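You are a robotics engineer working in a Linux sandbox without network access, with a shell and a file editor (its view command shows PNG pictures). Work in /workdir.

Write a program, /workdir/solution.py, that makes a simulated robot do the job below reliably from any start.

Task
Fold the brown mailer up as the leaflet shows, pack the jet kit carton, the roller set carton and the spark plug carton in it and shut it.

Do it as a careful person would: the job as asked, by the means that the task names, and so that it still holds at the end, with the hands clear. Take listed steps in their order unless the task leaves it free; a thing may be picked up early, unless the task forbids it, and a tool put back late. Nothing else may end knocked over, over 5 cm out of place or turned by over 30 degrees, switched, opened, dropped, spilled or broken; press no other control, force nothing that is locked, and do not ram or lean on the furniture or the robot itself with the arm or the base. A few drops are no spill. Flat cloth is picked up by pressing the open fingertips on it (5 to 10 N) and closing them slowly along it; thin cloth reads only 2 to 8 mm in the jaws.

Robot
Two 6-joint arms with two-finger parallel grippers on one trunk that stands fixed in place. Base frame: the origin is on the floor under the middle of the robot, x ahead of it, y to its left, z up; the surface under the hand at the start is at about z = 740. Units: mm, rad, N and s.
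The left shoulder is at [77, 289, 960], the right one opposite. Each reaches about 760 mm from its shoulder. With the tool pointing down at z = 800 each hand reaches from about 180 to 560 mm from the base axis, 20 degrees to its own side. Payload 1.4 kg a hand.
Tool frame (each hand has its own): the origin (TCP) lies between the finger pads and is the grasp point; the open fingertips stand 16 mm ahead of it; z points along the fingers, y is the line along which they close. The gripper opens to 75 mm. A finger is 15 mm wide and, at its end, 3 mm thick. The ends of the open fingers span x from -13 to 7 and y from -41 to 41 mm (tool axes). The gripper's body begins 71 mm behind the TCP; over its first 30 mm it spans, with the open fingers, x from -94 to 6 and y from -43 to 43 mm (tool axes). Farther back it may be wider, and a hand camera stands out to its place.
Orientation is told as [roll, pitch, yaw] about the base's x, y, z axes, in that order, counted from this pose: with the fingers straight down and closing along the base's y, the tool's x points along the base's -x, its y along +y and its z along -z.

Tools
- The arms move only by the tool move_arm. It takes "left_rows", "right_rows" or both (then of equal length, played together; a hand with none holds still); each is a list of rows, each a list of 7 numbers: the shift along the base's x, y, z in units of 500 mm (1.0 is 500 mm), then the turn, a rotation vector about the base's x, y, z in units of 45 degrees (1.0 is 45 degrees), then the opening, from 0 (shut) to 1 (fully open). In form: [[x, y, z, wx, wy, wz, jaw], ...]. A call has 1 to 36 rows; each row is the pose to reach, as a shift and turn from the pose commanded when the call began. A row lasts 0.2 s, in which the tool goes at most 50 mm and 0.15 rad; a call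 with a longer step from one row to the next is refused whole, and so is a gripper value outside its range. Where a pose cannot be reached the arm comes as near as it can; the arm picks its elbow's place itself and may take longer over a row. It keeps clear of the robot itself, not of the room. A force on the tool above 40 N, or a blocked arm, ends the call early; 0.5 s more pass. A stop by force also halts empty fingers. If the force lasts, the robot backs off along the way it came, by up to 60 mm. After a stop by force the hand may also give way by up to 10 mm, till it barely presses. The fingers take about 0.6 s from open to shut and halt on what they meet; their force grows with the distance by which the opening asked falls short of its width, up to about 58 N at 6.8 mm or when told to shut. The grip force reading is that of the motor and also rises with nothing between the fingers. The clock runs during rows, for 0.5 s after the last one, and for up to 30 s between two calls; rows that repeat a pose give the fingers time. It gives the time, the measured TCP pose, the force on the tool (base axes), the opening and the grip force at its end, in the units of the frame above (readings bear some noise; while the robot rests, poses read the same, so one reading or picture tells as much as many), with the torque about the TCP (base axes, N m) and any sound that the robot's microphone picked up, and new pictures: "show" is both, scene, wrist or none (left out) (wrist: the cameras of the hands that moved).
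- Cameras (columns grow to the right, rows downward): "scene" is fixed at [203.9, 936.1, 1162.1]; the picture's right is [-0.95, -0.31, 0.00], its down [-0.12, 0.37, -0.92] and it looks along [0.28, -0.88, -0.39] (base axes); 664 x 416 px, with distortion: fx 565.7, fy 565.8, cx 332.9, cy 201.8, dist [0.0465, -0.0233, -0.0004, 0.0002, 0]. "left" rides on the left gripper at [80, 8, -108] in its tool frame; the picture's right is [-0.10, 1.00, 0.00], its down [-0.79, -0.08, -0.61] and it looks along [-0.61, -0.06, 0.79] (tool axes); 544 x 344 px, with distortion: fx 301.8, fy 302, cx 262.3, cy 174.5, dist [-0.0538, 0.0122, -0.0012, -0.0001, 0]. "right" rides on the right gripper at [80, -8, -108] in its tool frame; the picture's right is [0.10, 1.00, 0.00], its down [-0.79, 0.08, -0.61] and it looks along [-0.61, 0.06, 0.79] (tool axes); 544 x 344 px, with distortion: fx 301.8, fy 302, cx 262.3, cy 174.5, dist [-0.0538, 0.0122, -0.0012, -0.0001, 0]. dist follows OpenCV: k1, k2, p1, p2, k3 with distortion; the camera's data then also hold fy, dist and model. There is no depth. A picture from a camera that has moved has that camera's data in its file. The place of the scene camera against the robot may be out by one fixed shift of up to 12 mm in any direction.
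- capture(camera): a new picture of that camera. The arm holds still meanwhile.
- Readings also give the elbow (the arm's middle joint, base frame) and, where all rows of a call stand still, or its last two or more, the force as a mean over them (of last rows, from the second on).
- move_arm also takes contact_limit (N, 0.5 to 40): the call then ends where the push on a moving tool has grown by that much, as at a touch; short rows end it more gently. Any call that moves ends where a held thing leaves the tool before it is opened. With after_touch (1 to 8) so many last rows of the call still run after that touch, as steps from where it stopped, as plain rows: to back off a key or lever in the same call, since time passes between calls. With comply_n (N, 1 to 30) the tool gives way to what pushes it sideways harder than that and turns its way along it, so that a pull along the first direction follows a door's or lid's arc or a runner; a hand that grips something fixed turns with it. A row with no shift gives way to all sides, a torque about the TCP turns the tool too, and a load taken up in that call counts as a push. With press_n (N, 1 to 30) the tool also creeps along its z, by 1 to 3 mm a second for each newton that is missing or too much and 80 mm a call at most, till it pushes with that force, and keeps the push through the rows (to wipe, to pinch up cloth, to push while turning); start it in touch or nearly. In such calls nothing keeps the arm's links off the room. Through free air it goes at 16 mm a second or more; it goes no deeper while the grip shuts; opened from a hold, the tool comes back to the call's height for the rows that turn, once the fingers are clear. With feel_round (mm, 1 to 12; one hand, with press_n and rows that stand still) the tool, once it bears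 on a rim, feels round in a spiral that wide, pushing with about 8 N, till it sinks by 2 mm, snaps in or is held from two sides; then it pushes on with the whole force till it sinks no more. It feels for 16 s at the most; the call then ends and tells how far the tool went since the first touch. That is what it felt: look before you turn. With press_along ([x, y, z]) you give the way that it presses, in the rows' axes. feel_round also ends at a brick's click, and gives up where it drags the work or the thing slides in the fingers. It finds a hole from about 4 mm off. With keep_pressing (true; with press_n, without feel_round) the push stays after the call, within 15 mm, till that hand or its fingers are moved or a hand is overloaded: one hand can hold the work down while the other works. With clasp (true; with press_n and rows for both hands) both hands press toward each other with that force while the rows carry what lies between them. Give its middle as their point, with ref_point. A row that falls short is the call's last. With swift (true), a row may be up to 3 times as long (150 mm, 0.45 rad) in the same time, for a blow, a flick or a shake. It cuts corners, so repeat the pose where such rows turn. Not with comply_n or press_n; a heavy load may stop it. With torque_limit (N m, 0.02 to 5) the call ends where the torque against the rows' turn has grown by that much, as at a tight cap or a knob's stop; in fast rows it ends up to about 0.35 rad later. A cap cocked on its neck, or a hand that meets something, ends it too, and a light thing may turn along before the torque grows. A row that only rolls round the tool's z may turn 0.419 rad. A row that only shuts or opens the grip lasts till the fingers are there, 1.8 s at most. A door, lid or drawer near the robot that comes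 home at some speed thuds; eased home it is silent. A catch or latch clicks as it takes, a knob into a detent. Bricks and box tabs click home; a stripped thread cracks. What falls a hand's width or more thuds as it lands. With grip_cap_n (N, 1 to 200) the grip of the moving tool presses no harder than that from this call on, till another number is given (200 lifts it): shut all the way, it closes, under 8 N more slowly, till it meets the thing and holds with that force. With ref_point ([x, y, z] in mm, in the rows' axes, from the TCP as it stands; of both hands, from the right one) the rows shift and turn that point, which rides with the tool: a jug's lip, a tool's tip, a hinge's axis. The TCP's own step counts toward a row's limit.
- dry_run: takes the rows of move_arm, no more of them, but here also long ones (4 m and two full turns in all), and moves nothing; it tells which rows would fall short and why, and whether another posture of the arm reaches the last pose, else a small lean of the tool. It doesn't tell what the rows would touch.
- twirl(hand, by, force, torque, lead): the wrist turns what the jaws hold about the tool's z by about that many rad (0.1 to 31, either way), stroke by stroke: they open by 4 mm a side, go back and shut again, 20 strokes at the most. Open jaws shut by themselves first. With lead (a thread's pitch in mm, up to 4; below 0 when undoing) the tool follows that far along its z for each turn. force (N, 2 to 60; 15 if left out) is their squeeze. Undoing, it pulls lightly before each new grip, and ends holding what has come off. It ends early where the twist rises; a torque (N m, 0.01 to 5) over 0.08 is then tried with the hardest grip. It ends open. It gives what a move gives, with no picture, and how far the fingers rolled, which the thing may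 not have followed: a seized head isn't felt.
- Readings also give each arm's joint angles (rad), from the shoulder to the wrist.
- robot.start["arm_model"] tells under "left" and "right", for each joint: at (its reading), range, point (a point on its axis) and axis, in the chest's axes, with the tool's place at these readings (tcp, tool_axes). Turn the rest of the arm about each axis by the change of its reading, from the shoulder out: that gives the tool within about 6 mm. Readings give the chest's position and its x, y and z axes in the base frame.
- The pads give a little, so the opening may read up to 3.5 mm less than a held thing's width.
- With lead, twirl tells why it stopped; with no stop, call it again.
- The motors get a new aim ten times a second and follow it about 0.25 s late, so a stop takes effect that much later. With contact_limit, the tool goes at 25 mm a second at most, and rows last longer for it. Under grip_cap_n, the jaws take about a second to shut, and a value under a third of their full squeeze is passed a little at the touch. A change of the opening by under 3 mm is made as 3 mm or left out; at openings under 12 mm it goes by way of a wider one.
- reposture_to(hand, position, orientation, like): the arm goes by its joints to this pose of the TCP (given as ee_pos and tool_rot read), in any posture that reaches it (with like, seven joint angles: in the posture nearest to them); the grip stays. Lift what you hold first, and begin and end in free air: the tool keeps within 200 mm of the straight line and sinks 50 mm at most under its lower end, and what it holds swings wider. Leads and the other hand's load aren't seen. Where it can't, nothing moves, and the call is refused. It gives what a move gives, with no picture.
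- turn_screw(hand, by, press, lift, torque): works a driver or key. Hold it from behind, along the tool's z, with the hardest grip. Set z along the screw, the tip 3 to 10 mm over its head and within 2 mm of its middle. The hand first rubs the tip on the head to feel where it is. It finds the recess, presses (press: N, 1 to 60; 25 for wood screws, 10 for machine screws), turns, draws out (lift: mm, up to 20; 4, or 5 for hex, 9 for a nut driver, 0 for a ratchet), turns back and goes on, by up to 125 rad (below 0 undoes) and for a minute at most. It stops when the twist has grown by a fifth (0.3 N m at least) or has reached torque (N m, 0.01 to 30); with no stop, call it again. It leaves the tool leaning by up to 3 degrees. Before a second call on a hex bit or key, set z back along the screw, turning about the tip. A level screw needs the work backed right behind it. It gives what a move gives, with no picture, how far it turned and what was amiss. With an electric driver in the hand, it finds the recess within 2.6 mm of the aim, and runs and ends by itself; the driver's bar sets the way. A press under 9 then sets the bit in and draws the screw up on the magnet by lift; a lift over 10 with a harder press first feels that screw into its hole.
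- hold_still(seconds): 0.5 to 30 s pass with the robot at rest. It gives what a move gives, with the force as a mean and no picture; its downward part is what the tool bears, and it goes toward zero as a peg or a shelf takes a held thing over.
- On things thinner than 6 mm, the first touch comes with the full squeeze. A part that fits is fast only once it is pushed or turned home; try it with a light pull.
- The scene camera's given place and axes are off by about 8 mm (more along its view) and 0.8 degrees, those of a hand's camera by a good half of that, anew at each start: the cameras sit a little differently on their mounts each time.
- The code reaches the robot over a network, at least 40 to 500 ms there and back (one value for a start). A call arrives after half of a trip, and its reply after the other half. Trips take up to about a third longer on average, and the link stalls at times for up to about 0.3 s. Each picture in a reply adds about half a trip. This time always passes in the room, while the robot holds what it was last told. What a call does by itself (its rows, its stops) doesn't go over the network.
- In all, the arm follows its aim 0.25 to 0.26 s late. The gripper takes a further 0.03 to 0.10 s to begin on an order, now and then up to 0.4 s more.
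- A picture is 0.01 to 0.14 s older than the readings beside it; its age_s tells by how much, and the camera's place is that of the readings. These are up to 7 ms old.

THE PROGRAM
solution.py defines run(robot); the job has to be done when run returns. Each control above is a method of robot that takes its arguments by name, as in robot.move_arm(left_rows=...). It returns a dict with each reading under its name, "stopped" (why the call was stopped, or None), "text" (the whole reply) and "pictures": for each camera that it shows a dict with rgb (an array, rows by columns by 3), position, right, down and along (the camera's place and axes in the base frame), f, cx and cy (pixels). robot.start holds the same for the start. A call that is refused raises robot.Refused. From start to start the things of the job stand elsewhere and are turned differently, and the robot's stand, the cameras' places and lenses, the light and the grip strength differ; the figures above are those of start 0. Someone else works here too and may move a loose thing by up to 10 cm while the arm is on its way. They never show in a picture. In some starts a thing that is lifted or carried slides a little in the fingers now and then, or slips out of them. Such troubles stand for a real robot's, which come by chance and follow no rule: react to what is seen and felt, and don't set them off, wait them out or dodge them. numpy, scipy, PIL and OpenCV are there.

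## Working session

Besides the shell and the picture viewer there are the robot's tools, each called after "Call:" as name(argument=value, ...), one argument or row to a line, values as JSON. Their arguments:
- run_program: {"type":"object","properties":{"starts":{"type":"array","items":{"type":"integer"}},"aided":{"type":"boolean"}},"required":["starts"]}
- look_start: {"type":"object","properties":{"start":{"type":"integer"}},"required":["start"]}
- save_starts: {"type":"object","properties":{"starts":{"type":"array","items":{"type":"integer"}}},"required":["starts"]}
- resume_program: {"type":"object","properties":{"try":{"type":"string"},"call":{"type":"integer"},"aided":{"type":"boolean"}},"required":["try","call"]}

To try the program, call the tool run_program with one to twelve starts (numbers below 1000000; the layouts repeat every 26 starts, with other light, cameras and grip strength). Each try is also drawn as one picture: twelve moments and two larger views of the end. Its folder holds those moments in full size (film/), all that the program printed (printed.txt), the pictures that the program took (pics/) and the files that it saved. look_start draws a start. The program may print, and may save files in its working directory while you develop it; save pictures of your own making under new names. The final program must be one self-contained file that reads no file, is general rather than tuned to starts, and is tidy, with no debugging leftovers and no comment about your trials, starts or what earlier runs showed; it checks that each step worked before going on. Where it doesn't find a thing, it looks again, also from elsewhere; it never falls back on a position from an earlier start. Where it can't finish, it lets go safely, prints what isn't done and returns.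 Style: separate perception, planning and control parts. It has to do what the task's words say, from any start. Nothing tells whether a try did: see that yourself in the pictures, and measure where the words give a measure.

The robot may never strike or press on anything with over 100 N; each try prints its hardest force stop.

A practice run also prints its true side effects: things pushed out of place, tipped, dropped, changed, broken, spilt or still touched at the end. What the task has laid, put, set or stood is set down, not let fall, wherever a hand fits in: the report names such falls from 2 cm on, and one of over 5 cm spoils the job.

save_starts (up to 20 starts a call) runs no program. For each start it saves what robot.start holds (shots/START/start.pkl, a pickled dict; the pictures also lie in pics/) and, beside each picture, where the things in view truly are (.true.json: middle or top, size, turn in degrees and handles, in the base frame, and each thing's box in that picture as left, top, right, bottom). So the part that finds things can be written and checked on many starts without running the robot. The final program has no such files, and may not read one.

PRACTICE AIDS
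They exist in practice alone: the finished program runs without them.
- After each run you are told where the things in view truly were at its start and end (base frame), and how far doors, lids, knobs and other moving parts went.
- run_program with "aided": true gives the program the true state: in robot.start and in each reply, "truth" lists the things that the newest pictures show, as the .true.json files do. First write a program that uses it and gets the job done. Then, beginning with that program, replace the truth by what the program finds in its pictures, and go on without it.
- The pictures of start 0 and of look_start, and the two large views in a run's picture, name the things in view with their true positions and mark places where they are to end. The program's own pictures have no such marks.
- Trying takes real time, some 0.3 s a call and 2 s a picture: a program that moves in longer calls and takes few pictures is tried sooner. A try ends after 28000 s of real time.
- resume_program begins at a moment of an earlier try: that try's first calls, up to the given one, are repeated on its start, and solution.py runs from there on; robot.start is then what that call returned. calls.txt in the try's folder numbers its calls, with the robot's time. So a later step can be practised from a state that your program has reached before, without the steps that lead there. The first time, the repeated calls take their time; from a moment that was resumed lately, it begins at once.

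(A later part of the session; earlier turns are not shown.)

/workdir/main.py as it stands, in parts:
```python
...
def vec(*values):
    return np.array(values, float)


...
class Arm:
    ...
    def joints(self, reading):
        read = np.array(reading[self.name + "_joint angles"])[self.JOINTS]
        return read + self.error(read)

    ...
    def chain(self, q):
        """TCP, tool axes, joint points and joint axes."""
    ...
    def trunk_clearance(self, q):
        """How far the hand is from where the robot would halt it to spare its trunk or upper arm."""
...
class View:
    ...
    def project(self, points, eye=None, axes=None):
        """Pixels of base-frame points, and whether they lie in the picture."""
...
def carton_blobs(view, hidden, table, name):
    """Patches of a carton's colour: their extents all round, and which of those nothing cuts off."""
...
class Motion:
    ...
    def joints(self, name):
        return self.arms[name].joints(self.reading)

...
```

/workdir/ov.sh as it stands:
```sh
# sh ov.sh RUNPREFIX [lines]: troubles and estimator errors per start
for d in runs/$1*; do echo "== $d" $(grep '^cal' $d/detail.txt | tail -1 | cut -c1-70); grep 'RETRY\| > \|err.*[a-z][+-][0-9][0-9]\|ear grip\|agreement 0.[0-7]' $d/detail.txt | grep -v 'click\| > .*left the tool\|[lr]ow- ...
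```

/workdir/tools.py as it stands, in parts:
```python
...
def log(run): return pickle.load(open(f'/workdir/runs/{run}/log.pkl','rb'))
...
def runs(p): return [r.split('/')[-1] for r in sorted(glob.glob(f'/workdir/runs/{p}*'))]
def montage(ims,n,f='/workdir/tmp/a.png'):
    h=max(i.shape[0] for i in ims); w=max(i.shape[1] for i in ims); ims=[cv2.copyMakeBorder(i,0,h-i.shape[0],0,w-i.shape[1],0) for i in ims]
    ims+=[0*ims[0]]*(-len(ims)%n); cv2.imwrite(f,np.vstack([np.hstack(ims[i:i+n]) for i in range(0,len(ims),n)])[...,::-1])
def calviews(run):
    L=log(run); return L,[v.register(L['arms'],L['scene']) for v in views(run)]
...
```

Call:
run_program(
  starts=[135,140,153,180,144,133],
  aided=true,
)

```text
start 135: the program ran to its end; ended at 829 s after 417 calls; force stops 0; side effects: none; picture: runs/065_start135/film.png
truly, at the start (base frame, mm): brown mailer middle [421.0, -209.0, 741.0], turned -156.0 degrees; jet kit carton middle [600.0, 39.0, 748.0], turned 42.0 degrees; brown mailer inside top [423.0, -213.0, 743.0], turned -156.0 degrees; roller set carton middle [296.0, -501.0, 749.0], turned 129.0 degrees; spark plug carton middle [143.0, -460.0, 750.0], turned 156.0 degrees; brown mailer front wall middle [382.0, -120.0, 741.0], turned to 0.0 degrees (shut 90.0, open 0.0); brown mailer right front ear middle [266.0, -173.0, 741.0], turned to -0.0 degrees (shut 90.0, open 0.0); brown mailer right back ear middle [344.0, -349.0, 741.0], turned to 0.0 degrees (shut 90.0, open 0.0); brown mailer right wall top middle [257.0, -282.0, 741.0], turned to 0.0 degrees (shut 90.0, open 0.0); brown mailer right outer wall middle [293.0, -266.0, 741.0], turned to 0.0 degrees (shut 90.0, open 0.0); brown mailer right inner wall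 middle [221.0, -298.0, 741.0], turned to 0.0 degrees (shut 90.0, open 0.0); brown mailer right lid wing middle [391.0, -436.0, 741.0], turned to 0.0 degrees (shut 90.0, open 0.0); brown mailer left front ear middle [499.0, -69.0, 741.0], turned to -0.0 degrees (shut 90.0, open 0.0); brown mailer back wall middle [461.0, -299.0, 741.0], turned to -0.0 degrees (shut 90.0, open 0.0); brown mailer lid middle [500.0, -387.0, 741.0], turned to -0.0 degrees (shut 90.0, open 0.0); brown mailer tuck flap middle [538.0, -472.0, 741.0], turned to -0.0 degrees (shut 90.0, open 0.0)
truly, at the end (base frame, mm): brown mailer middle [421.0, -209.0, 741.0], turned -156.0 degrees; jet kit carton middle [600.0, 39.0, 748.0], turned 42.0 degrees; brown mailer inside top [423.0, -213.0, 743.0], turned -156.0 degrees; roller set carton middle [296.0, -501.0, 749.0], turned 129.0 degrees; spark plug carton middle [143.0, -460.0, 750.0], turned 156.0 degrees; brown mailer left outer wall middle [549.0, -153.0, 741.0], turned to 0.0 degrees (shut 90.0, open 0.0); brown mailer left wall top middle [586.0, -136.0, 741.0], turned to 0.0 degrees (shut 90.0, open 0.0); brown mailer left front ear middle [499.0, -69.0, 741.0], turned to -0.0 degrees (shut 90.0, open 0.0); brown mailer left inner wall middle [622.0, -121.0, 741.0], turned to 0.0 degrees (shut 90.0, open 0.0); brown mailer left back ear middle [577.0, -246.0, 741.0], turned to 0.0 degrees (shut 90.0, open 0.0); brown mailer front wall middle [382.0, -120.0, 741.0], turned to 0.0 degrees (shut 90.0, open 0.0); brown mailer right outer wall middle [293.0, -266.0, 741.0], turned to 0.0 degrees (shut 90.0, open 0.0); brown mailer right wall top middle [257.0, -282.0, 741.0], turned to 0.0 degrees (shut 90.0, open 0.0); brown mailer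 right back ear middle [344.0, -349.0, 741.0], turned to 0.0 degrees (shut 90.0, open 0.0); brown mailer back wall middle [461.0, -299.0, 741.0], turned to -0.0 degrees (shut 90.0, open 0.0); brown mailer right inner wall middle [221.0, -298.0, 741.0], turned to 0.0 degrees (shut 90.0, open 0.0)
truly, parts that move: brown mailer front wall turns from 90 (shut) to 0 (open) degrees: 0 at the start, 0 to 0 on the way, 0 at the end; brown mailer right front ear turns from 90 (shut) to 0 (open) degrees: -0 at the start, -0 to -0 on the way, -0 at the end; brown mailer right back ear turns from 90 (shut) to 0 (open) degrees: 0 at the start, 0 to 0 on the way, 0 at the end; brown mailer right wall top turns from 90 (shut) to 0 (open) degrees: 0 at the start, 0 to 0 on the way, 0 at the end; brown mailer right outer wall turns from 90 (shut) to 0 (open) degrees: 0 at the start, 0 to 0 on the way, 0 at the end; brown mailer right inner wall turns from 90 (shut) to 0 (open) degrees: 0 at the start, 0 to 0 on the way, 0 at the end; brown mailer right lid wing turns from 90 (shut) to 0 (open) degrees: 0 at the start, 0 to 0 on the way, 0 at the end; brown mailer left front ear turns from 90 (shut) to 0 (open) degrees: -0 at the start, -0 to -0 on the way, -0 at the end
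TROUBLE 0 find the mailer and the cartons the spark plug carton is nowhere to be seen
t 828.5 calls 417 cpu 176 MB 219

start 140: the program ran to its end; ended at 1379 s after 638 calls; force stops 0; side effects: none; picture: runs/065_start140/film.png
truly, at the start (base frame, mm): brown mailer middle [470.0, -240.0, 741.0], turned -174.0 degrees; jet kit carton middle [655.0, -77.0, 748.0], turned 132.0 degrees; brown mailer inside top [470.0, -244.0, 743.0], turned -174.0 degrees; roller set carton middle [276.0, -589.0, 749.0], turned -102.0 degrees; spark plug carton middle [60.0, -501.0, 750.0], turned -164.0 degrees; brown mailer right back ear middle [353.0, -350.0, 741.0], turned to 0.0 degrees (shut 90.0, open 0.0); brown mailer right lid wing middle [371.0, -446.0, 741.0], turned to 0.0 degrees (shut 90.0, open 0.0); brown mailer right wall top middle [291.0, -259.0, 741.0], turned to 0.0 degrees (shut 90.0, open 0.0); brown mailer right outer wall middle [331.0, -255.0, 741.0], turned to 0.0 degrees (shut 90.0, open 0.0); brown mailer right front ear middle [333.0, -157.0, 741.0], turned to -0.0 degrees (shut 90.0, open 0.0); brown mailer right inner wall middle [252.0, -263.0, 741.0], turned to 0.0 degrees (shut 90.0, open 0.0); brown mailer back wall middle [480.0, -338.0, 741.0], turned to -0.0 degrees (shut 90.0, open 0.0); brown mailer lid middle [490.0, -434.0, 741.0], turned to -0.0 degrees (shut 90.0, open 0.0); brown mailer front wall middle [460.0, -143.0, 741.0], turned to 0.0 degrees (shut 90.0, open 0.0); brown mailer tuck flap middle [499.0, -526.0, 741.0], turned to -0.0 degrees (shut 90.0, open 0.0); brown mailer left lid wing middle [609.0, -422.0, 741.0], turned to 0.0 degrees (shut 90.0, open 0.0)
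truly, at the end (base frame, mm): brown mailer right wall top middle [415.0, -204.0, 815.0], turned to 82.2 degrees (shut 90.0, open 0.0); brown mailer right front ear middle [381.0, -201.0, 777.0], turned to 89.6 degrees (shut 90.0, open 0.0); brown mailer right outer wall middle [415.0, -207.0, 778.0], turned to 89.7 degrees (shut 90.0, open 0.0); brown mailer right lid wing middle [418.0, -192.0, 785.0], turned to 97.2 degrees (shut 90.0, open 0.0); brown mailer right inner wall middle [416.0, -200.0, 779.0], turned to 97.2 degrees (shut 90.0, open 0.0); brown mailer lid middle [425.0, -104.0, 812.0], turned to 91.2 degrees (shut 90.0, open 0.0); brown mailer front wall middle [363.0, -98.0, 778.0], turned to 89.3 degrees (shut 90.0, open 0.0); brown mailer tuck flap middle [366.0, -99.0, 777.0], turned to 88.4 degrees (shut 90.0, open 0.0); brown mailer back wall middle [485.0, -110.0, 778.0], turned to 91.0 degrees (shut 90.0, open 0.0); brown mailer left wall top middle [434.0, -4.0, 815.0], turned to 80.7 degrees (shut 90.0, open 0.0); brown mailer left lid wing middle [434.0, -16.0, 785.0], turned to 96.4 degrees (shut 90.0, open 0.0); brown mailer left front ear middle [400.0, -1.0, 777.0], turned to 89.6 degrees (shut 90.0, open 0.0); brown mailer left inner wall middle [434.0, -8.0, 780.0], turned to 98.6 degrees (shut 90.0, open 0.0); brown mailer left outer wall middle [435.0, -1.0, 778.0], turned to 89.7 degrees (shut 90.0, open 0.0)
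truly, parts that move: brown mailer right back ear turns from 90 (shut) to 0 (open) degrees: 0 at the start, 0 to 163.4 on the way, 89.7 at the end; brown mailer right lid wing turns from 90 (shut) to 0 (open) degrees: 0 at the start, 0 to 164.5 on the way, 97.2 at the end; brown mailer right wall top turns from 90 (shut) to 0 (open) degrees: 0 at the start, 0 to 98.8 on the way, 82.2 at the end; brown mailer right outer wall turns from 90 (shut) to 0 (open) degrees: 0 at the start, -0.1 to 90.3 on the way, 89.7 at the end; brown mailer right front ear turns from 90 (shut) to 0 (open) degrees: -0 at the start, -27.9 to 149.7 on the way, 89.6 at the end; brown mailer right inner wall turns from 90 (shut) to 0 (open) degrees: 0 at the start, 0 to 109.8 on the way, 97.2 at the end; brown mailer back wall turns from 90 (shut) to 0 (open) degrees: -0 at the start, -0 to 91.1 on the way, 91 at the end; brown mailer lid turns from 90 (shut) to 0 (open) degrees: -0 at the start, -20.1 to 91.2 on the way, 91.2 at the end
ALL DONE
t 1379.2 calls 638 cpu 83 MB 232

start 153: the program ran to its end; ended at 201 s after 96 calls; force stops 0; side effects: none; picture: runs/065_start153/film.png
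truly, at the start (base frame, mm): brown mailer middle [267.0, 151.0, 741.0], turned -48.0 degrees; jet kit carton middle [84.0, 501.0, 748.0], turned 167.0 degrees; brown mailer inside top [270.0, 154.0, 743.0], turned -48.0 degrees; roller set carton middle [547.0, -18.0, 749.0], turned -172.0 degrees; spark plug carton middle [407.0, -140.0, 750.0], turned -13.0 degrees; brown mailer right front ear middle [282.0, -8.0, 741.0], turned to -0.0 degrees (shut 90.0, open 0.0); brown mailer right outer wall middle [361.0, 48.0, 741.0], turned to 0.0 degrees (shut 90.0, open 0.0); brown mailer front wall middle [195.0, 86.0, 741.0], turned to 0.0 degrees (shut 90.0, open 0.0); brown mailer right wall top middle [388.0, 18.0, 741.0], turned to 0.0 degrees (shut 90.0, open 0.0); brown mailer right inner wall middle [415.0, -11.0, 741.0], turned to 0.0 degrees (shut 90.0, open 0.0); brown mailer back wall middle [340.0, 217.0, 741.0], turned to -0.0 degrees (shut 90.0, open 0.0); brown mailer left back ear middle [253.0, 311.0, 741.0], turned to 0.0 degrees (shut 90.0, open 0.0); brown mailer right back ear middle [425.0, 122.0, 741.0], turned to 0.0 degrees (shut 90.0, open 0.0); brown mailer left lid wing middle [331.0, 371.0, 741.0], turned to 0.0 degrees (shut 90.0, open 0.0); brown mailer lid middle [411.0, 282.0, 741.0], turned to -0.0 degrees (shut 90.0, open 0.0); brown mailer left outer wall middle [173.0, 255.0, 741.0], turned to 0.0 degrees (shut 90.0, open 0.0)
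truly, at the end (base frame, mm): brown mailer middle [267.0, 151.0, 741.0], turned -48.0 degrees; jet kit carton middle [84.0, 501.0, 748.0], turned 167.0 degrees; brown mailer inside top [270.0, 154.0, 743.0], turned -48.0 degrees; roller set carton middle [386.0, 478.0, 749.0], turned -152.0 degrees; spark plug carton middle [407.0, -140.0, 750.0], turned -13.0 degrees; brown mailer left outer wall middle [173.0, 255.0, 741.0], turned to 0.0 degrees (shut 90.0, open 0.0); brown mailer right front ear middle [282.0, -8.0, 741.0], turned to -0.0 degrees (shut 90.0, open 0.0); brown mailer left wall top middle [146.0, 284.0, 741.0], turned to 0.0 degrees (shut 90.0, open 0.0); brown mailer front wall middle [195.0, 86.0, 741.0], turned to 0.0 degrees (shut 90.0, open 0.0); brown mailer left inner wall middle [120.0, 313.0, 741.0], turned to 0.0 degrees (shut 90.0, open 0.0); brown mailer right outer wall middle [361.0, 48.0, 741.0], turned to 0.0 degrees (shut 90.0, open 0.0); brown mailer right wall top middle [388.0, 18.0, 741.0], turned to 0.0 degrees (shut 90.0, open 0.0); brown mailer left back ear middle [253.0, 311.0, 741.0], turned to 0.0 degrees (shut 90.0, open 0.0); brown mailer right inner wall middle [415.0, -11.0, 741.0], turned to 0.0 degrees (shut 90.0, open 0.0); brown mailer back wall middle [340.0, 217.0, 741.0], turned to -0.0 degrees (shut 90.0, open 0.0); brown mailer right back ear middle [425.0, 122.0, 741.0], turned to 0.0 degrees (shut 90.0, open 0.0)
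truly, parts that move: brown mailer right front ear turns from 90 (shut) to 0 (open) degrees: -0 at the start, -0 to -0 on the way, -0 at the end; brown mailer right outer wall turns from 90 (shut) to 0 (open) degrees: 0 at the start, 0 to 0 on the way, 0 at the end; brown mailer front wall turns from 90 (shut) to 0 (open) degrees: 0 at the start, 0 to 0 on the way, 0 at the end; brown mailer right wall top turns from 90 (shut) to 0 (open) degrees: 0 at the start, 0 to 0 on the way, 0 at the end; brown mailer right inner wall turns from 90 (shut) to 0 (open) degrees: 0 at the start, 0 to 0 on the way, 0 at the end; brown mailer back wall turns from 90 (shut) to 0 (open) degrees: -0 at the start, -0 to -0 on the way, -0 at the end; brown mailer left back ear turns from 90 (shut) to 0 (open) degrees: 0 at the start, 0 to 0 on the way, 0 at the end; brown mailer right back ear turns from 90 (shut) to 0 (open) degrees: 0 at the start, 0 to 0 on the way, 0 at the end
TROUBLE 1 bring the blank within reach there is no free place for the spark plug carton
t 200.6 calls 96 cpu 67 MB 165

start 180: the program ran to its end; ended at 1198 s after 604 calls; force stops 0; side effects: none; picture: runs/065_start180/film.png
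truly, at the start (base frame, mm): brown mailer middle [322.0, 21.0, 741.0], turned -55.0 degrees; jet kit carton middle [279.0, 358.0, 748.0], turned -135.0 degrees; brown mailer inside top [325.0, 23.0, 743.0], turned -55.0 degrees; roller set carton middle [411.0, -330.0, 749.0], turned -63.0 degrees; spark plug carton middle [257.0, -317.0, 750.0], turned 74.0 degrees; brown mailer left back ear middle [329.0, 181.0, 741.0], turned to 0.0 degrees (shut 90.0, open 0.0); brown mailer left outer wall middle [242.0, 136.0, 741.0], turned to 0.0 degrees (shut 90.0, open 0.0); brown mailer right front ear middle [315.0, -139.0, 741.0], turned to -0.0 degrees (shut 90.0, open 0.0); brown mailer back wall middle [403.0, 77.0, 741.0], turned to -0.0 degrees (shut 90.0, open 0.0); brown mailer left wall top middle [220.0, 169.0, 741.0], turned to 0.0 degrees (shut 90.0, open 0.0); brown mailer right outer wall middle [402.0, -94.0, 741.0], turned to 0.0 degrees (shut 90.0, open 0.0); brown mailer front wall middle [242.0, -34.0, 741.0], turned to 0.0 degrees (shut 90.0, open 0.0); brown mailer right wall top middle [424.0, -127.0, 741.0], turned to 0.0 degrees (shut 90.0, open 0.0); brown mailer left inner wall middle [197.0, 201.0, 741.0], turned to 0.0 degrees (shut 90.0, open 0.0); brown mailer left front ear middle [170.0, 71.0, 741.0], turned to -0.0 degrees (shut 90.0, open 0.0); brown mailer left lid wing middle [414.0, 230.0, 741.0], turned to 0.0 degrees (shut 90.0, open 0.0)
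truly, at the end (base frame, mm): brown mailer middle [367.0, -8.0, 741.0], turned -90.0 degrees; brown mailer right wall top middle [367.0, -108.0, 815.0], turned to 84.6 degrees (shut 90.0, open 0.0); brown mailer left wall top middle [367.0, 93.0, 815.0], turned to 84.2 degrees (shut 90.0, open 0.0); brown mailer right outer wall middle [367.0, -111.0, 778.0], turned to 89.7 degrees (shut 90.0, open 0.0); brown mailer right inner wall middle [367.0, -104.0, 779.0], turned to 94.8 degrees (shut 90.0, open 0.0); brown mailer right lid wing middle [368.0, -96.0, 785.0], turned to 96.8 degrees (shut 90.0, open 0.0); brown mailer left front ear middle [333.0, 93.0, 777.0], turned to 89.6 degrees (shut 90.0, open 0.0); brown mailer left outer wall middle [367.0, 96.0, 778.0], turned to 89.7 degrees (shut 90.0, open 0.0); brown mailer left inner wall middle [367.0, 89.0, 779.0], turned to 95.2 degrees (shut 90.0, open 0.0); brown mailer left lid wing middle [369.0, 81.0, 785.0], turned to 97.2 degrees (shut 90.0, open 0.0); brown mailer lid middle [367.0, -8.0, 812.0], turned to 91.2 degrees (shut 90.0, open 0.0); brown mailer front wall middle [305.0, -7.0, 778.0], turned to 89.3 degrees (shut 90.0, open 0.0); brown mailer tuck flap middle [308.0, -7.0, 777.0], turned to 88.5 degrees (shut 90.0, open 0.0); brown mailer back wall middle [428.0, -8.0, 778.0], turned to 91.0 degrees (shut 90.0, open 0.0)
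truly, parts that move: brown mailer left back ear turns from 90 (shut) to 0 (open) degrees: 0 at the start, 0 to 162.5 on the way, 89.6 at the end; brown mailer left outer wall turns from 90 (shut) to 0 (open) degrees: 0 at the start, 0 to 90.3 on the way, 89.7 at the end; brown mailer right front ear turns from 90 (shut) to 0 (open) degrees: -0 at the start, -29.1 to 149.3 on the way, 89.6 at the end; brown mailer back wall turns from 90 (shut) to 0 (open) degrees: -0 at the start, -0 to 91.1 on the way, 91 at the end; brown mailer left wall top turns from 90 (shut) to 0 (open) degrees: 0 at the start, -0.1 to 99.1 on the way, 84.2 at the end; brown mailer right outer wall turns from 90 (shut) to 0 (open) degrees: 0 at the start, 0 to 90.3 on the way, 89.7 at the end; brown mailer front wall turns from 90 (shut) to 0 (open) degrees: 0 at the start, 0 to 147.5 on the way, 89.3 at the end; brown mailer right wall top turns from 90 (shut) to 0 (open) degrees: 0 at the start, 0 to 99.3 on the way, 84.6 at the end
ALL DONE
t 1198.4 calls 604 cpu 72 MB 229

start 144: the program ran to its end; ended at 1078 s after 507 calls; force stops 0; side effects: none; picture: runs/065_start144/film.png
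truly, at the start (base frame, mm): brown mailer middle [302.0, 62.0, 741.0], turned -115.0 degrees; jet kit carton middle [305.0, 448.0, 748.0], turned -37.0 degrees; brown mailer inside top [306.0, 60.0, 743.0], turned -115.0 degrees; roller set carton middle [411.0, -316.0, 749.0], turned -15.0 degrees; spark plug carton middle [271.0, -278.0, 750.0], turned 59.0 degrees; brown mailer left outer wall middle [362.0, 188.0, 741.0], turned to 0.0 degrees (shut 90.0, open 0.0); brown mailer right back ear middle [334.0, -95.0, 741.0], turned to 0.0 degrees (shut 90.0, open 0.0); brown mailer left wall top middle [379.0, 224.0, 741.0], turned to 0.0 degrees (shut 90.0, open 0.0); brown mailer right outer wall middle [242.0, -65.0, 741.0], turned to 0.0 degrees (shut 90.0, open 0.0); brown mailer right wall top middle [225.0, -101.0, 741.0], turned to 0.0 degrees (shut 90.0, open 0.0); brown mailer left back ear middle [444.0, 135.0, 741.0], turned to 0.0 degrees (shut 90.0, open 0.0); brown mailer left inner wall middle [396.0, 259.0, 741.0], turned to 0.0 degrees (shut 90.0, open 0.0); brown mailer left front ear middle [270.0, 218.0, 741.0], turned to -0.0 degrees (shut 90.0, open 0.0); brown mailer right inner wall middle [208.0, -136.0, 741.0], turned to 0.0 degrees (shut 90.0, open 0.0); brown mailer right lid wing middle [426.0, -130.0, 741.0], turned to 0.0 degrees (shut 90.0, open 0.0); brown mailer back wall middle [391.0, 19.0, 741.0], turned to -0.0 degrees (shut 90.0, open 0.0)
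truly, at the end (base frame, mm): brown mailer right wall top middle [356.0, -101.0, 815.0], turned to 85.2 degrees (shut 90.0, open 0.0); brown mailer left wall top middle [360.0, 100.0, 815.0], turned to 83.6 degrees (shut 90.0, open 0.0); brown mailer right outer wall middle [356.0, -104.0, 778.0], turned to 89.6 degrees (shut 90.0, open 0.0); brown mailer left front ear middle [326.0, 100.0, 777.0], turned to 89.6 degrees (shut 90.0, open 0.0); brown mailer left outer wall middle [360.0, 103.0, 778.0], turned to 89.7 degrees (shut 90.0, open 0.0); brown mailer right inner wall middle [356.0, -97.0, 779.0], turned to 94.2 degrees (shut 90.0, open 0.0); brown mailer right lid wing middle [358.0, -89.0, 785.0], turned to 98.4 degrees (shut 90.0, open 0.0); brown mailer left inner wall middle [360.0, 96.0, 779.0], turned to 95.8 degrees (shut 90.0, open 0.0); brown mailer left lid wing middle [361.0, 88.0, 785.0], turned to 97.0 degrees (shut 90.0, open 0.0); brown mailer lid middle [358.0, -1.0, 812.0], turned to 91.2 degrees (shut 90.0, open 0.0); brown mailer front wall middle [296.0, 1.0, 778.0], turned to 89.3 degrees (shut 90.0, open 0.0); brown mailer tuck flap middle [299.0, 1.0, 777.0], turned to 88.5 degrees (shut 90.0, open 0.0); brown mailer back wall middle [419.0, -2.0, 778.0], turned to 91.0 degrees (shut 90.0, open 0.0)
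truly, parts that move: brown mailer left outer wall turns from 90 (shut) to 0 (open) degrees: 0 at the start, 0 to 90.3 on the way, 89.7 at the end; brown mailer right back ear turns from 90 (shut) to 0 (open) degrees: 0 at the start, -0.8 to 162.1 on the way, 89.6 at the end; brown mailer left wall top turns from 90 (shut) to 0 (open) degrees: 0 at the start, 0 to 99.4 on the way, 83.6 at the end; brown mailer right outer wall turns from 90 (shut) to 0 (open) degrees: 0 at the start, 0 to 90.4 on the way, 89.6 at the end; brown mailer right wall top turns from 90 (shut) to 0 (open) degrees: 0 at the start, 0 to 99.3 on the way, 85.2 at the end; brown mailer left back ear turns from 90 (shut) to 0 (open) degrees: 0 at the start, 0 to 164.5 on the way, 89.6 at the end; brown mailer left inner wall turns from 90 (shut) to 0 (open) degrees: 0 at the start, 0 to 108.9 on the way, 95.8 at the end; brown mailer left front ear turns from 90 (shut) to 0 (open) degrees: -0 at the start, -36.2 to 149 on the way, 89.6 at the end
ALL DONE
t 1077.6 calls 507 cpu 45 MB 230

start 133: the program ran to its end; ended at 1327 s after 592 calls; force stops 0; side effects: none; picture: runs/065_start133/film.png
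truly, at the start (base frame, mm): brown mailer middle [340.0, -64.0, 741.0], turned -94.0 degrees; jet kit carton middle [442.0, 251.0, 748.0], turned 175.0 degrees; brown mailer inside top [344.0, -65.0, 743.0], turned -94.0 degrees; roller set carton middle [390.0, -433.0, 749.0], turned 145.0 degrees; spark plug carton middle [246.0, -427.0, 750.0], turned -69.0 degrees; brown mailer left front ear middle [252.0, 69.0, 741.0], turned to -0.0 degrees (shut 90.0, open 0.0); brown mailer left outer wall middle [349.0, 75.0, 741.0], turned to 0.0 degrees (shut 90.0, open 0.0); brown mailer front wall middle [243.0, -58.0, 741.0], turned to 0.0 degrees (shut 90.0, open 0.0); brown mailer right inner wall middle [327.0, -283.0, 741.0], turned to 0.0 degrees (shut 90.0, open 0.0); brown mailer left wall top middle [351.0, 115.0, 741.0], turned to 0.0 degrees (shut 90.0, open 0.0); brown mailer right wall top middle [329.0, -244.0, 741.0], turned to 0.0 degrees (shut 90.0, open 0.0); brown mailer left inner wall middle [354.0, 154.0, 741.0], turned to 0.0 degrees (shut 90.0, open 0.0); brown mailer right outer wall middle [331.0, -204.0, 741.0], turned to 0.0 degrees (shut 90.0, open 0.0); brown mailer left back ear middle [445.0, 57.0, 741.0], turned to 0.0 degrees (shut 90.0, open 0.0); brown mailer back wall middle [438.0, -70.0, 741.0], turned to -0.0 degrees (shut 90.0, open 0.0); brown mailer right back ear middle [429.0, -198.0, 741.0], turned to 0.0 degrees (shut 90.0, open 0.0)
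truly, at the end (base frame, mm): brown mailer middle [365.0, -1.0, 741.0], turned -89.0 degrees; brown mailer right wall top middle [366.0, -101.0, 815.0], turned to 83.6 degrees (shut 90.0, open 0.0); brown mailer left wall top middle [364.0, 99.0, 815.0], turned to 81.1 degrees (shut 90.0, open 0.0); brown mailer left front ear middle [330.0, 99.0, 777.0], turned to 89.6 degrees (shut 90.0, open 0.0); brown mailer right outer wall middle [366.0, -105.0, 778.0], turned to 89.7 degrees (shut 90.0, open 0.0); brown mailer left outer wall middle [364.0, 102.0, 778.0], turned to 89.7 degrees (shut 90.0, open 0.0); brown mailer right inner wall middle [366.0, -98.0, 779.0], turned to 95.8 degrees (shut 90.0, open 0.0); brown mailer right lid wing middle [367.0, -91.0, 785.0], turned to 94.7 degrees (shut 90.0, open 0.0); brown mailer left inner wall middle [364.0, 95.0, 780.0], turned to 98.2 degrees (shut 90.0, open 0.0); brown mailer left lid wing middle [365.0, 87.0, 785.0], turned to 97.0 degrees (shut 90.0, open 0.0); brown mailer lid middle [365.0, -1.0, 812.0], turned to 91.2 degrees (shut 90.0, open 0.0); brown mailer front wall middle [303.0, -2.0, 778.0], turned to 89.3 degrees (shut 90.0, open 0.0); brown mailer tuck flap middle [306.0, -2.0, 777.0], turned to 88.5 degrees (shut 90.0, open 0.0); brown mailer back wall middle [426.0, 0.0, 778.0], turned to 91.0 degrees (shut 90.0, open 0.0)
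truly, parts that move: brown mailer left front ear turns from 90 (shut) to 0 (open) degrees: -0 at the start, -27.9 to 149.8 on the way, 89.6 at the end; brown mailer left outer wall turns from 90 (shut) to 0 (open) degrees: 0 at the start, 0 to 90.4 on the way, 89.7 at the end; brown mailer front wall turns from 90 (shut) to 0 (open) degrees: 0 at the start, 0 to 147.1 on the way, 89.3 at the end; brown mailer right inner wall turns from 90 (shut) to 0 (open) degrees: 0 at the start, 0 to 108.6 on the way, 95.8 at the end; brown mailer left wall top turns from 90 (shut) to 0 (open) degrees: 0 at the start, 0 to 99.6 on the way, 81.1 at the end; brown mailer right wall top turns from 90 (shut) to 0 (open) degrees: 0 at the start, 0 to 99.3 on the way, 83.6 at the end; brown mailer left inner wall turns from 90 (shut) to 0 (open) degrees: 0 at the start, 0 to 111 on the way, 98.2 at the end; brown mailer right outer wall turns from 90 (shut) to 0 (open) degrees: 0 at the start, 0 to 90.4 on the way, 89.7 at the end
ALL DONE
t 1326.7 calls 592 cpu 97 MB 230
```

```bash
cd /workdir; sh ov.sh 065 6; cat > t17.py <<'E'
from tools import *
L,V=calviews('065_start135'); ims=[]; C=L['colours']
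for v in V[3:]:
    p,s=v.project(vec(143,-460,750))
    if s and v.d['call']<75 and v.camera!='left':
        b=carton_blobs(v,v.hidden,C.get(v.camera,C['left']),'spark plug'); print(v.d['call'],v.camera,v.eye,p,v.hidden[int(p[1]),int(p[0])],[(x.centre,x.whole.sum()) for x in b]); im=v.rgb.copy(); im[v.hidden>0]//=2; cv2.circle(im,p.astype(int),30,(255,0,0)); ims.append(cv2.resize(im,(400,253)))
montage(ims[-6:],3)
E
python3 t17.py
```

```text
== runs/065_start133 cal [383.8 -4.8 -0.3] [382.9 -4.8 -0.4] miss 0.34 [17, 18] {'left'
RETRY the spark plug carton has moved
 > 455 pick_up:2016 right, : row 4 (row 4: the arm would meet the robot's body; short by 3.0 mm and 0.0 rad)
 > 456 pick_up:2017 right, : row 1 (row 1: the arm would meet the robot's body; short by 4.0 mm and 0.0 rad)
== runs/065_start135 cal [ 419.9 -207.8 -66.2] [ 421.5 -209.3 -66.1] miss 0.35 [17, 17, 1
RETRY the spark plug carton is nowhere to be seen
 > 216 calibrate:1577 left, : row 4 (row 4: the arm would meet the other arm; short by 9.0 mm and 0.105 rad)
RETRY the spark plug carton is nowhere to be seen
== runs/065_start140 cal [400.1 -91.7 1.9] [400.5 -92.8 1.8] miss 0.43 [17, 18] {'left'
 > 398 set_aside:2047 the right forearm leant on something, up to 28 N
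RETRY stopped in row 10 (right hand): the arm was blocked
 > 399 withdraw:1465 stops so far: 1
 > 400 withdraw:1464 stops so far: 1
 > 408 withdraw:1465 stops so far: 1
 > 409 withdraw:1471 the right forearm leant on something, up to 9 N
== runs/065_start144 cal [351. 75.8 -7.8] [350.6 76.5 -7.9] miss 0.32 [16, 19] {'left'
 > 124 lever:1740 left, : row 1 (row 1: the arm would meet the robot's body; short by 5.0 mm and 0.0 rad)
== runs/065_start153 cal [268.5 150. 42. ] [267.2 151.5 42.3] miss 0.34 [17] {'left': 2,
RETRY there is no free place for the spark plug carton
== runs/065_start180 cal [351.6 -25.6 6.6] [351.6 -25.1 6.7] miss 0.38 [18, 18] {'left'
 > 183 lever:1740 right, : row 2 (row 2: the arm would meet the robot's body; short by 6.0 mm and 0.0 rad)
 > 395 pick_up:2016 left, : row 3 (row 3: the arm would meet the robot's body; short by 16.0 mm and 0.0 rad)
 > 397 pick_up:2017 left, : row 1 (row 1: the arm would meet the robot's body; short by 29.0 mm and 0.0 rad)
RETRY the hand missed the jet kit carton
   err [ 0.9 -0.7  0. ] t-0 l+6 lwt-37 lw-3 rw+11
7 scene [ 735.8  572.7 1189.2] [391.4 159.7] 0 [(array([ 151. , -445.7], dtype=float32), np.int64(36))]
9 scene [ 735.8  572.7 1189.2] [391.4 159.7] 0 [(array([ 151. , -445.7], dtype=float32), np.int64(36))]
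49 right [ 196.3 -277.7 1070.6] [275.9  94.6] 1 [(array([ 167.4, -468.5], dtype=float32), np.int64(36))]
52 right [ 121.3 -223.8 1048.4] [ 71.3 117.4] 1 []
66 scene [ 735.8  572.7 1189.2] [391.4 159.7] 0 [(array([ 151. , -445.7], dtype=float32), np.int64(18))]
69 scene [ 735.8  572.7 1189.2] [391.4 159.7] 0 [(array([ 151. , -445.7], dtype=float32), np.int64(18))]
73 scene [ 735.8  572.7 1189.2] [391.4 159.7] 0 [(array([ 151. , -445.7], dtype=float32), np.int64(36))]
```

View /workdir/tmp/a.png

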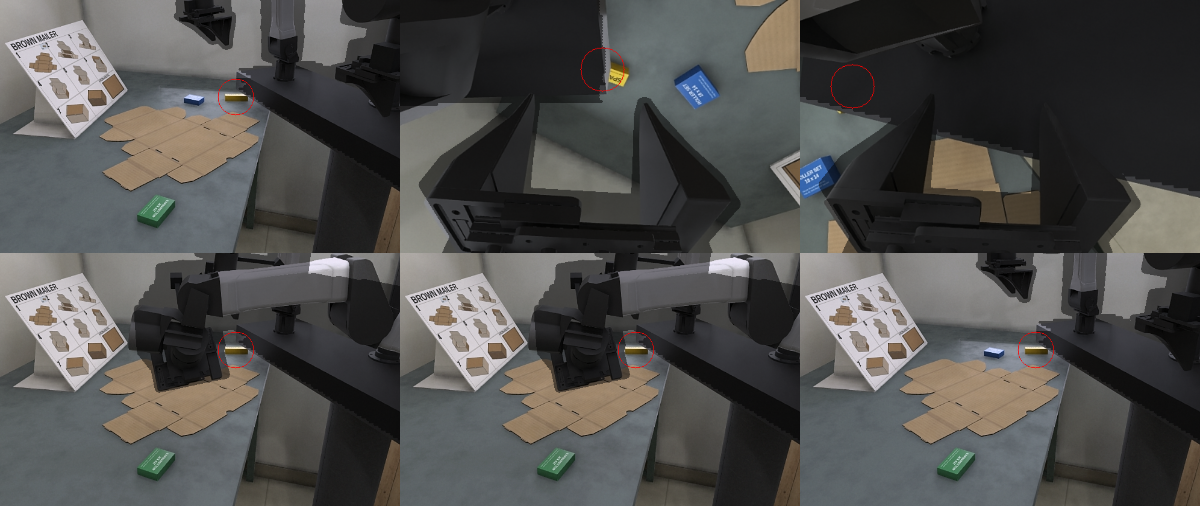

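```bash
cd /workdir && for s in 140 180 133; do grep '^grip' runs/065_start$s/detail.txt | sed 's/np.float64//' | cut -c1-100; done; cat > t20.py <<'E'
from tools import *
r,a,b,h=sys.argv[1:5]; L=log(runs(r)[0]); A=L['arms'][h]
for m in L['moves']:
    if int(a)<=m['call']<=int(b):
        g,t=m['goal'][h],m['true'][h]; q=A.joints(m['r']); P=A.chain(q)[2]
        print(m['call'],m['at'],g[0].round(),(g[0]-t[0]).round(),'z',t[1][:,2].round(2),'x',t[1][:,0].round(2),'wrist',P[4].round(),'elbow',P[2].round(),'tc %.0f'%A.trunk_clearance(q))
E
python3 t20.py 065_start140 392 400 right; python3 t20.py 065_start180 391 399 left;  python3 t20.py 065_start133 454 457 right
```

```text
grip jet kit Grip(hand='left', turn=180, pitch=55, offset=(0.0)) 45.5
grip jet kit Grip(hand='left', turn=180, pitch=30, offset=0) 45.5
grip roller set Grip(hand='right', turn=180, pitch=30, offset=0) 43.7
grip spark plug Grip(hand='right', turn=180, pitch=-15, offset=(0.0)) 23.7
grip spark plug Grip(hand='right', turn=0, pitch=25, offset=0) 23.3
grip roller set Grip(hand='right', turn=180, pitch=45, offset=(0.0)) 43.6
grip jet kit Grip(hand='left', turn=0, pitch=25, offset=0) 14.0
grip jet kit Grip(hand='left', turn=0, pitch=15, offset=(0.0)) 45.2
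grip jet kit Grip(hand='left', turn=0, pitch=30, offset=0) 45.1
grip roller set Grip(hand='right', turn=180, pitch=30, offset=(0.0)) 43.6
grip roller set Grip(hand='right', turn=180, pitch=30, offset=0) 43.4
grip spark plug Grip(hand='right', turn=0, pitch=30, offset=(0.0)) 23.5
grip spark plug Grip(hand='right', turn=180, pitch=30, offset=0) 23.4
grip jet kit Grip(hand='left', turn=0, pitch=30, offset=(0.0)) 45.1
grip jet kit Grip(hand='left', turn=0, pitch=30, offset=0) 45.1
grip roller set Grip(hand='right', turn=180, pitch=30, offset=0) 43.5
grip spark plug Grip(hand='right', turn=180, pitch=15, offset=(0.0)) 23.5
grip spark plug Grip(hand='right', turn=180, pitch=30, offset=0) 23.5
392 pick_up:2005 [  55. -501.  845.] [-4.  0. -4.] z [ 0.2  0.1 -1. ] x [0.9 0.3 0.2] wrist [ -38. -561. 1009.] elbow [  42. -335. 1222.] tc 24
393 pick_up:2006 [  60. -499.  796.] [-1. -0. -4.] z [ 0.2  0.1 -1. ] x [0.9 0.3 0.2] wrist [ -36. -559.  960.] elbow [  31. -365. 1217.] tc 10
395 pick_up:2016 [  63. -498.  746.] [-2. -0. -3.] z [ 0.2  0.1 -1. ] x [0.9 0.3 0.2] wrist [ -31. -559.  909.] elbow [  17. -410. 1203.] tc 6
396 pick_up:2017 [  63. -498.  746.] [-4. -2. -2.] z [ 0.2  0.1 -1. ] x [0.9 0.3 0.2] wrist [ -29. -558.  909.] elbow [  18. -409. 1204.] tc 5
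397 carrying:2028 [  63. -498.  776.] [-4. -2. -2.] z [ 0.2  0.1 -1. ] x [0.9 0.3 0.2] wrist [ -29. -558.  938.] elbow [  27. -383. 1213.] tc 5
398 set_aside:2047 [  79. -576.  794.] [0. 0. 0.] z [ 0.1  0.3 -1. ] x [0.5 0.8 0.3] wrist [  48. -700.  946.] elbow [  51. -476. 1170.] tc 116
399 withdraw:1465 [  79. -576.  794.] [1. 0. 0.] z [ 0.1  0.3 -1. ] x [0.5 0.8 0.3] wrist [  47. -700.  946.] elbow [  51. -476. 1170.] tc 116
400 withdraw:1464 [  79. -576.  788.] [ 1.  2. -1.] z [ 0.1  0.3 -1. ] x [0.5 0.8 0.2] wrist [  47. -700.  942.] elbow [  51. -478. 1169.] tc 118
391 pick_up:2003 [ 283.  113. 1020.] [2. 1. 2.] z [ 0.2 -0.2 -1. ] x [-0.8  0.6 -0.3] wrist [ 305.   97. 1217.] elbow [  69.  289. 1223.] tc 86
392 pick_up:2005 [270. 348. 843.] [1. 3. 0.] z [ 0.3  0.3 -0.9] x [-0.7 -0.6 -0.4] wrist [ 280.  324. 1041.] elbow [  -4.  292. 1209.] tc 47
393 pick_up:2006 [276. 354. 795.] [ 1.  2. -0.] z [ 0.3  0.3 -0.9] x [-0.7 -0.6 -0.4] wrist [285. 330. 993.] elbow [  42.  297. 1220.] tc 9
396 pick_up:2016 [278. 357. 746.] [  3.   3. -29.] z [ 0.3  0.3 -0.9] x [-0.7 -0.6 -0.4] wrist [291. 335. 972.] elbow [  73.  301. 1223.] tc 2
455 pick_up:2016 [ 250. -426.  746.] [-4. -0. -7.] z [ 0.1 -0.2 -1. ] x [-0.4  0.9 -0.3] wrist [ 284. -439.  950.] elbow [ 115. -335. 1219.] tc 11
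```

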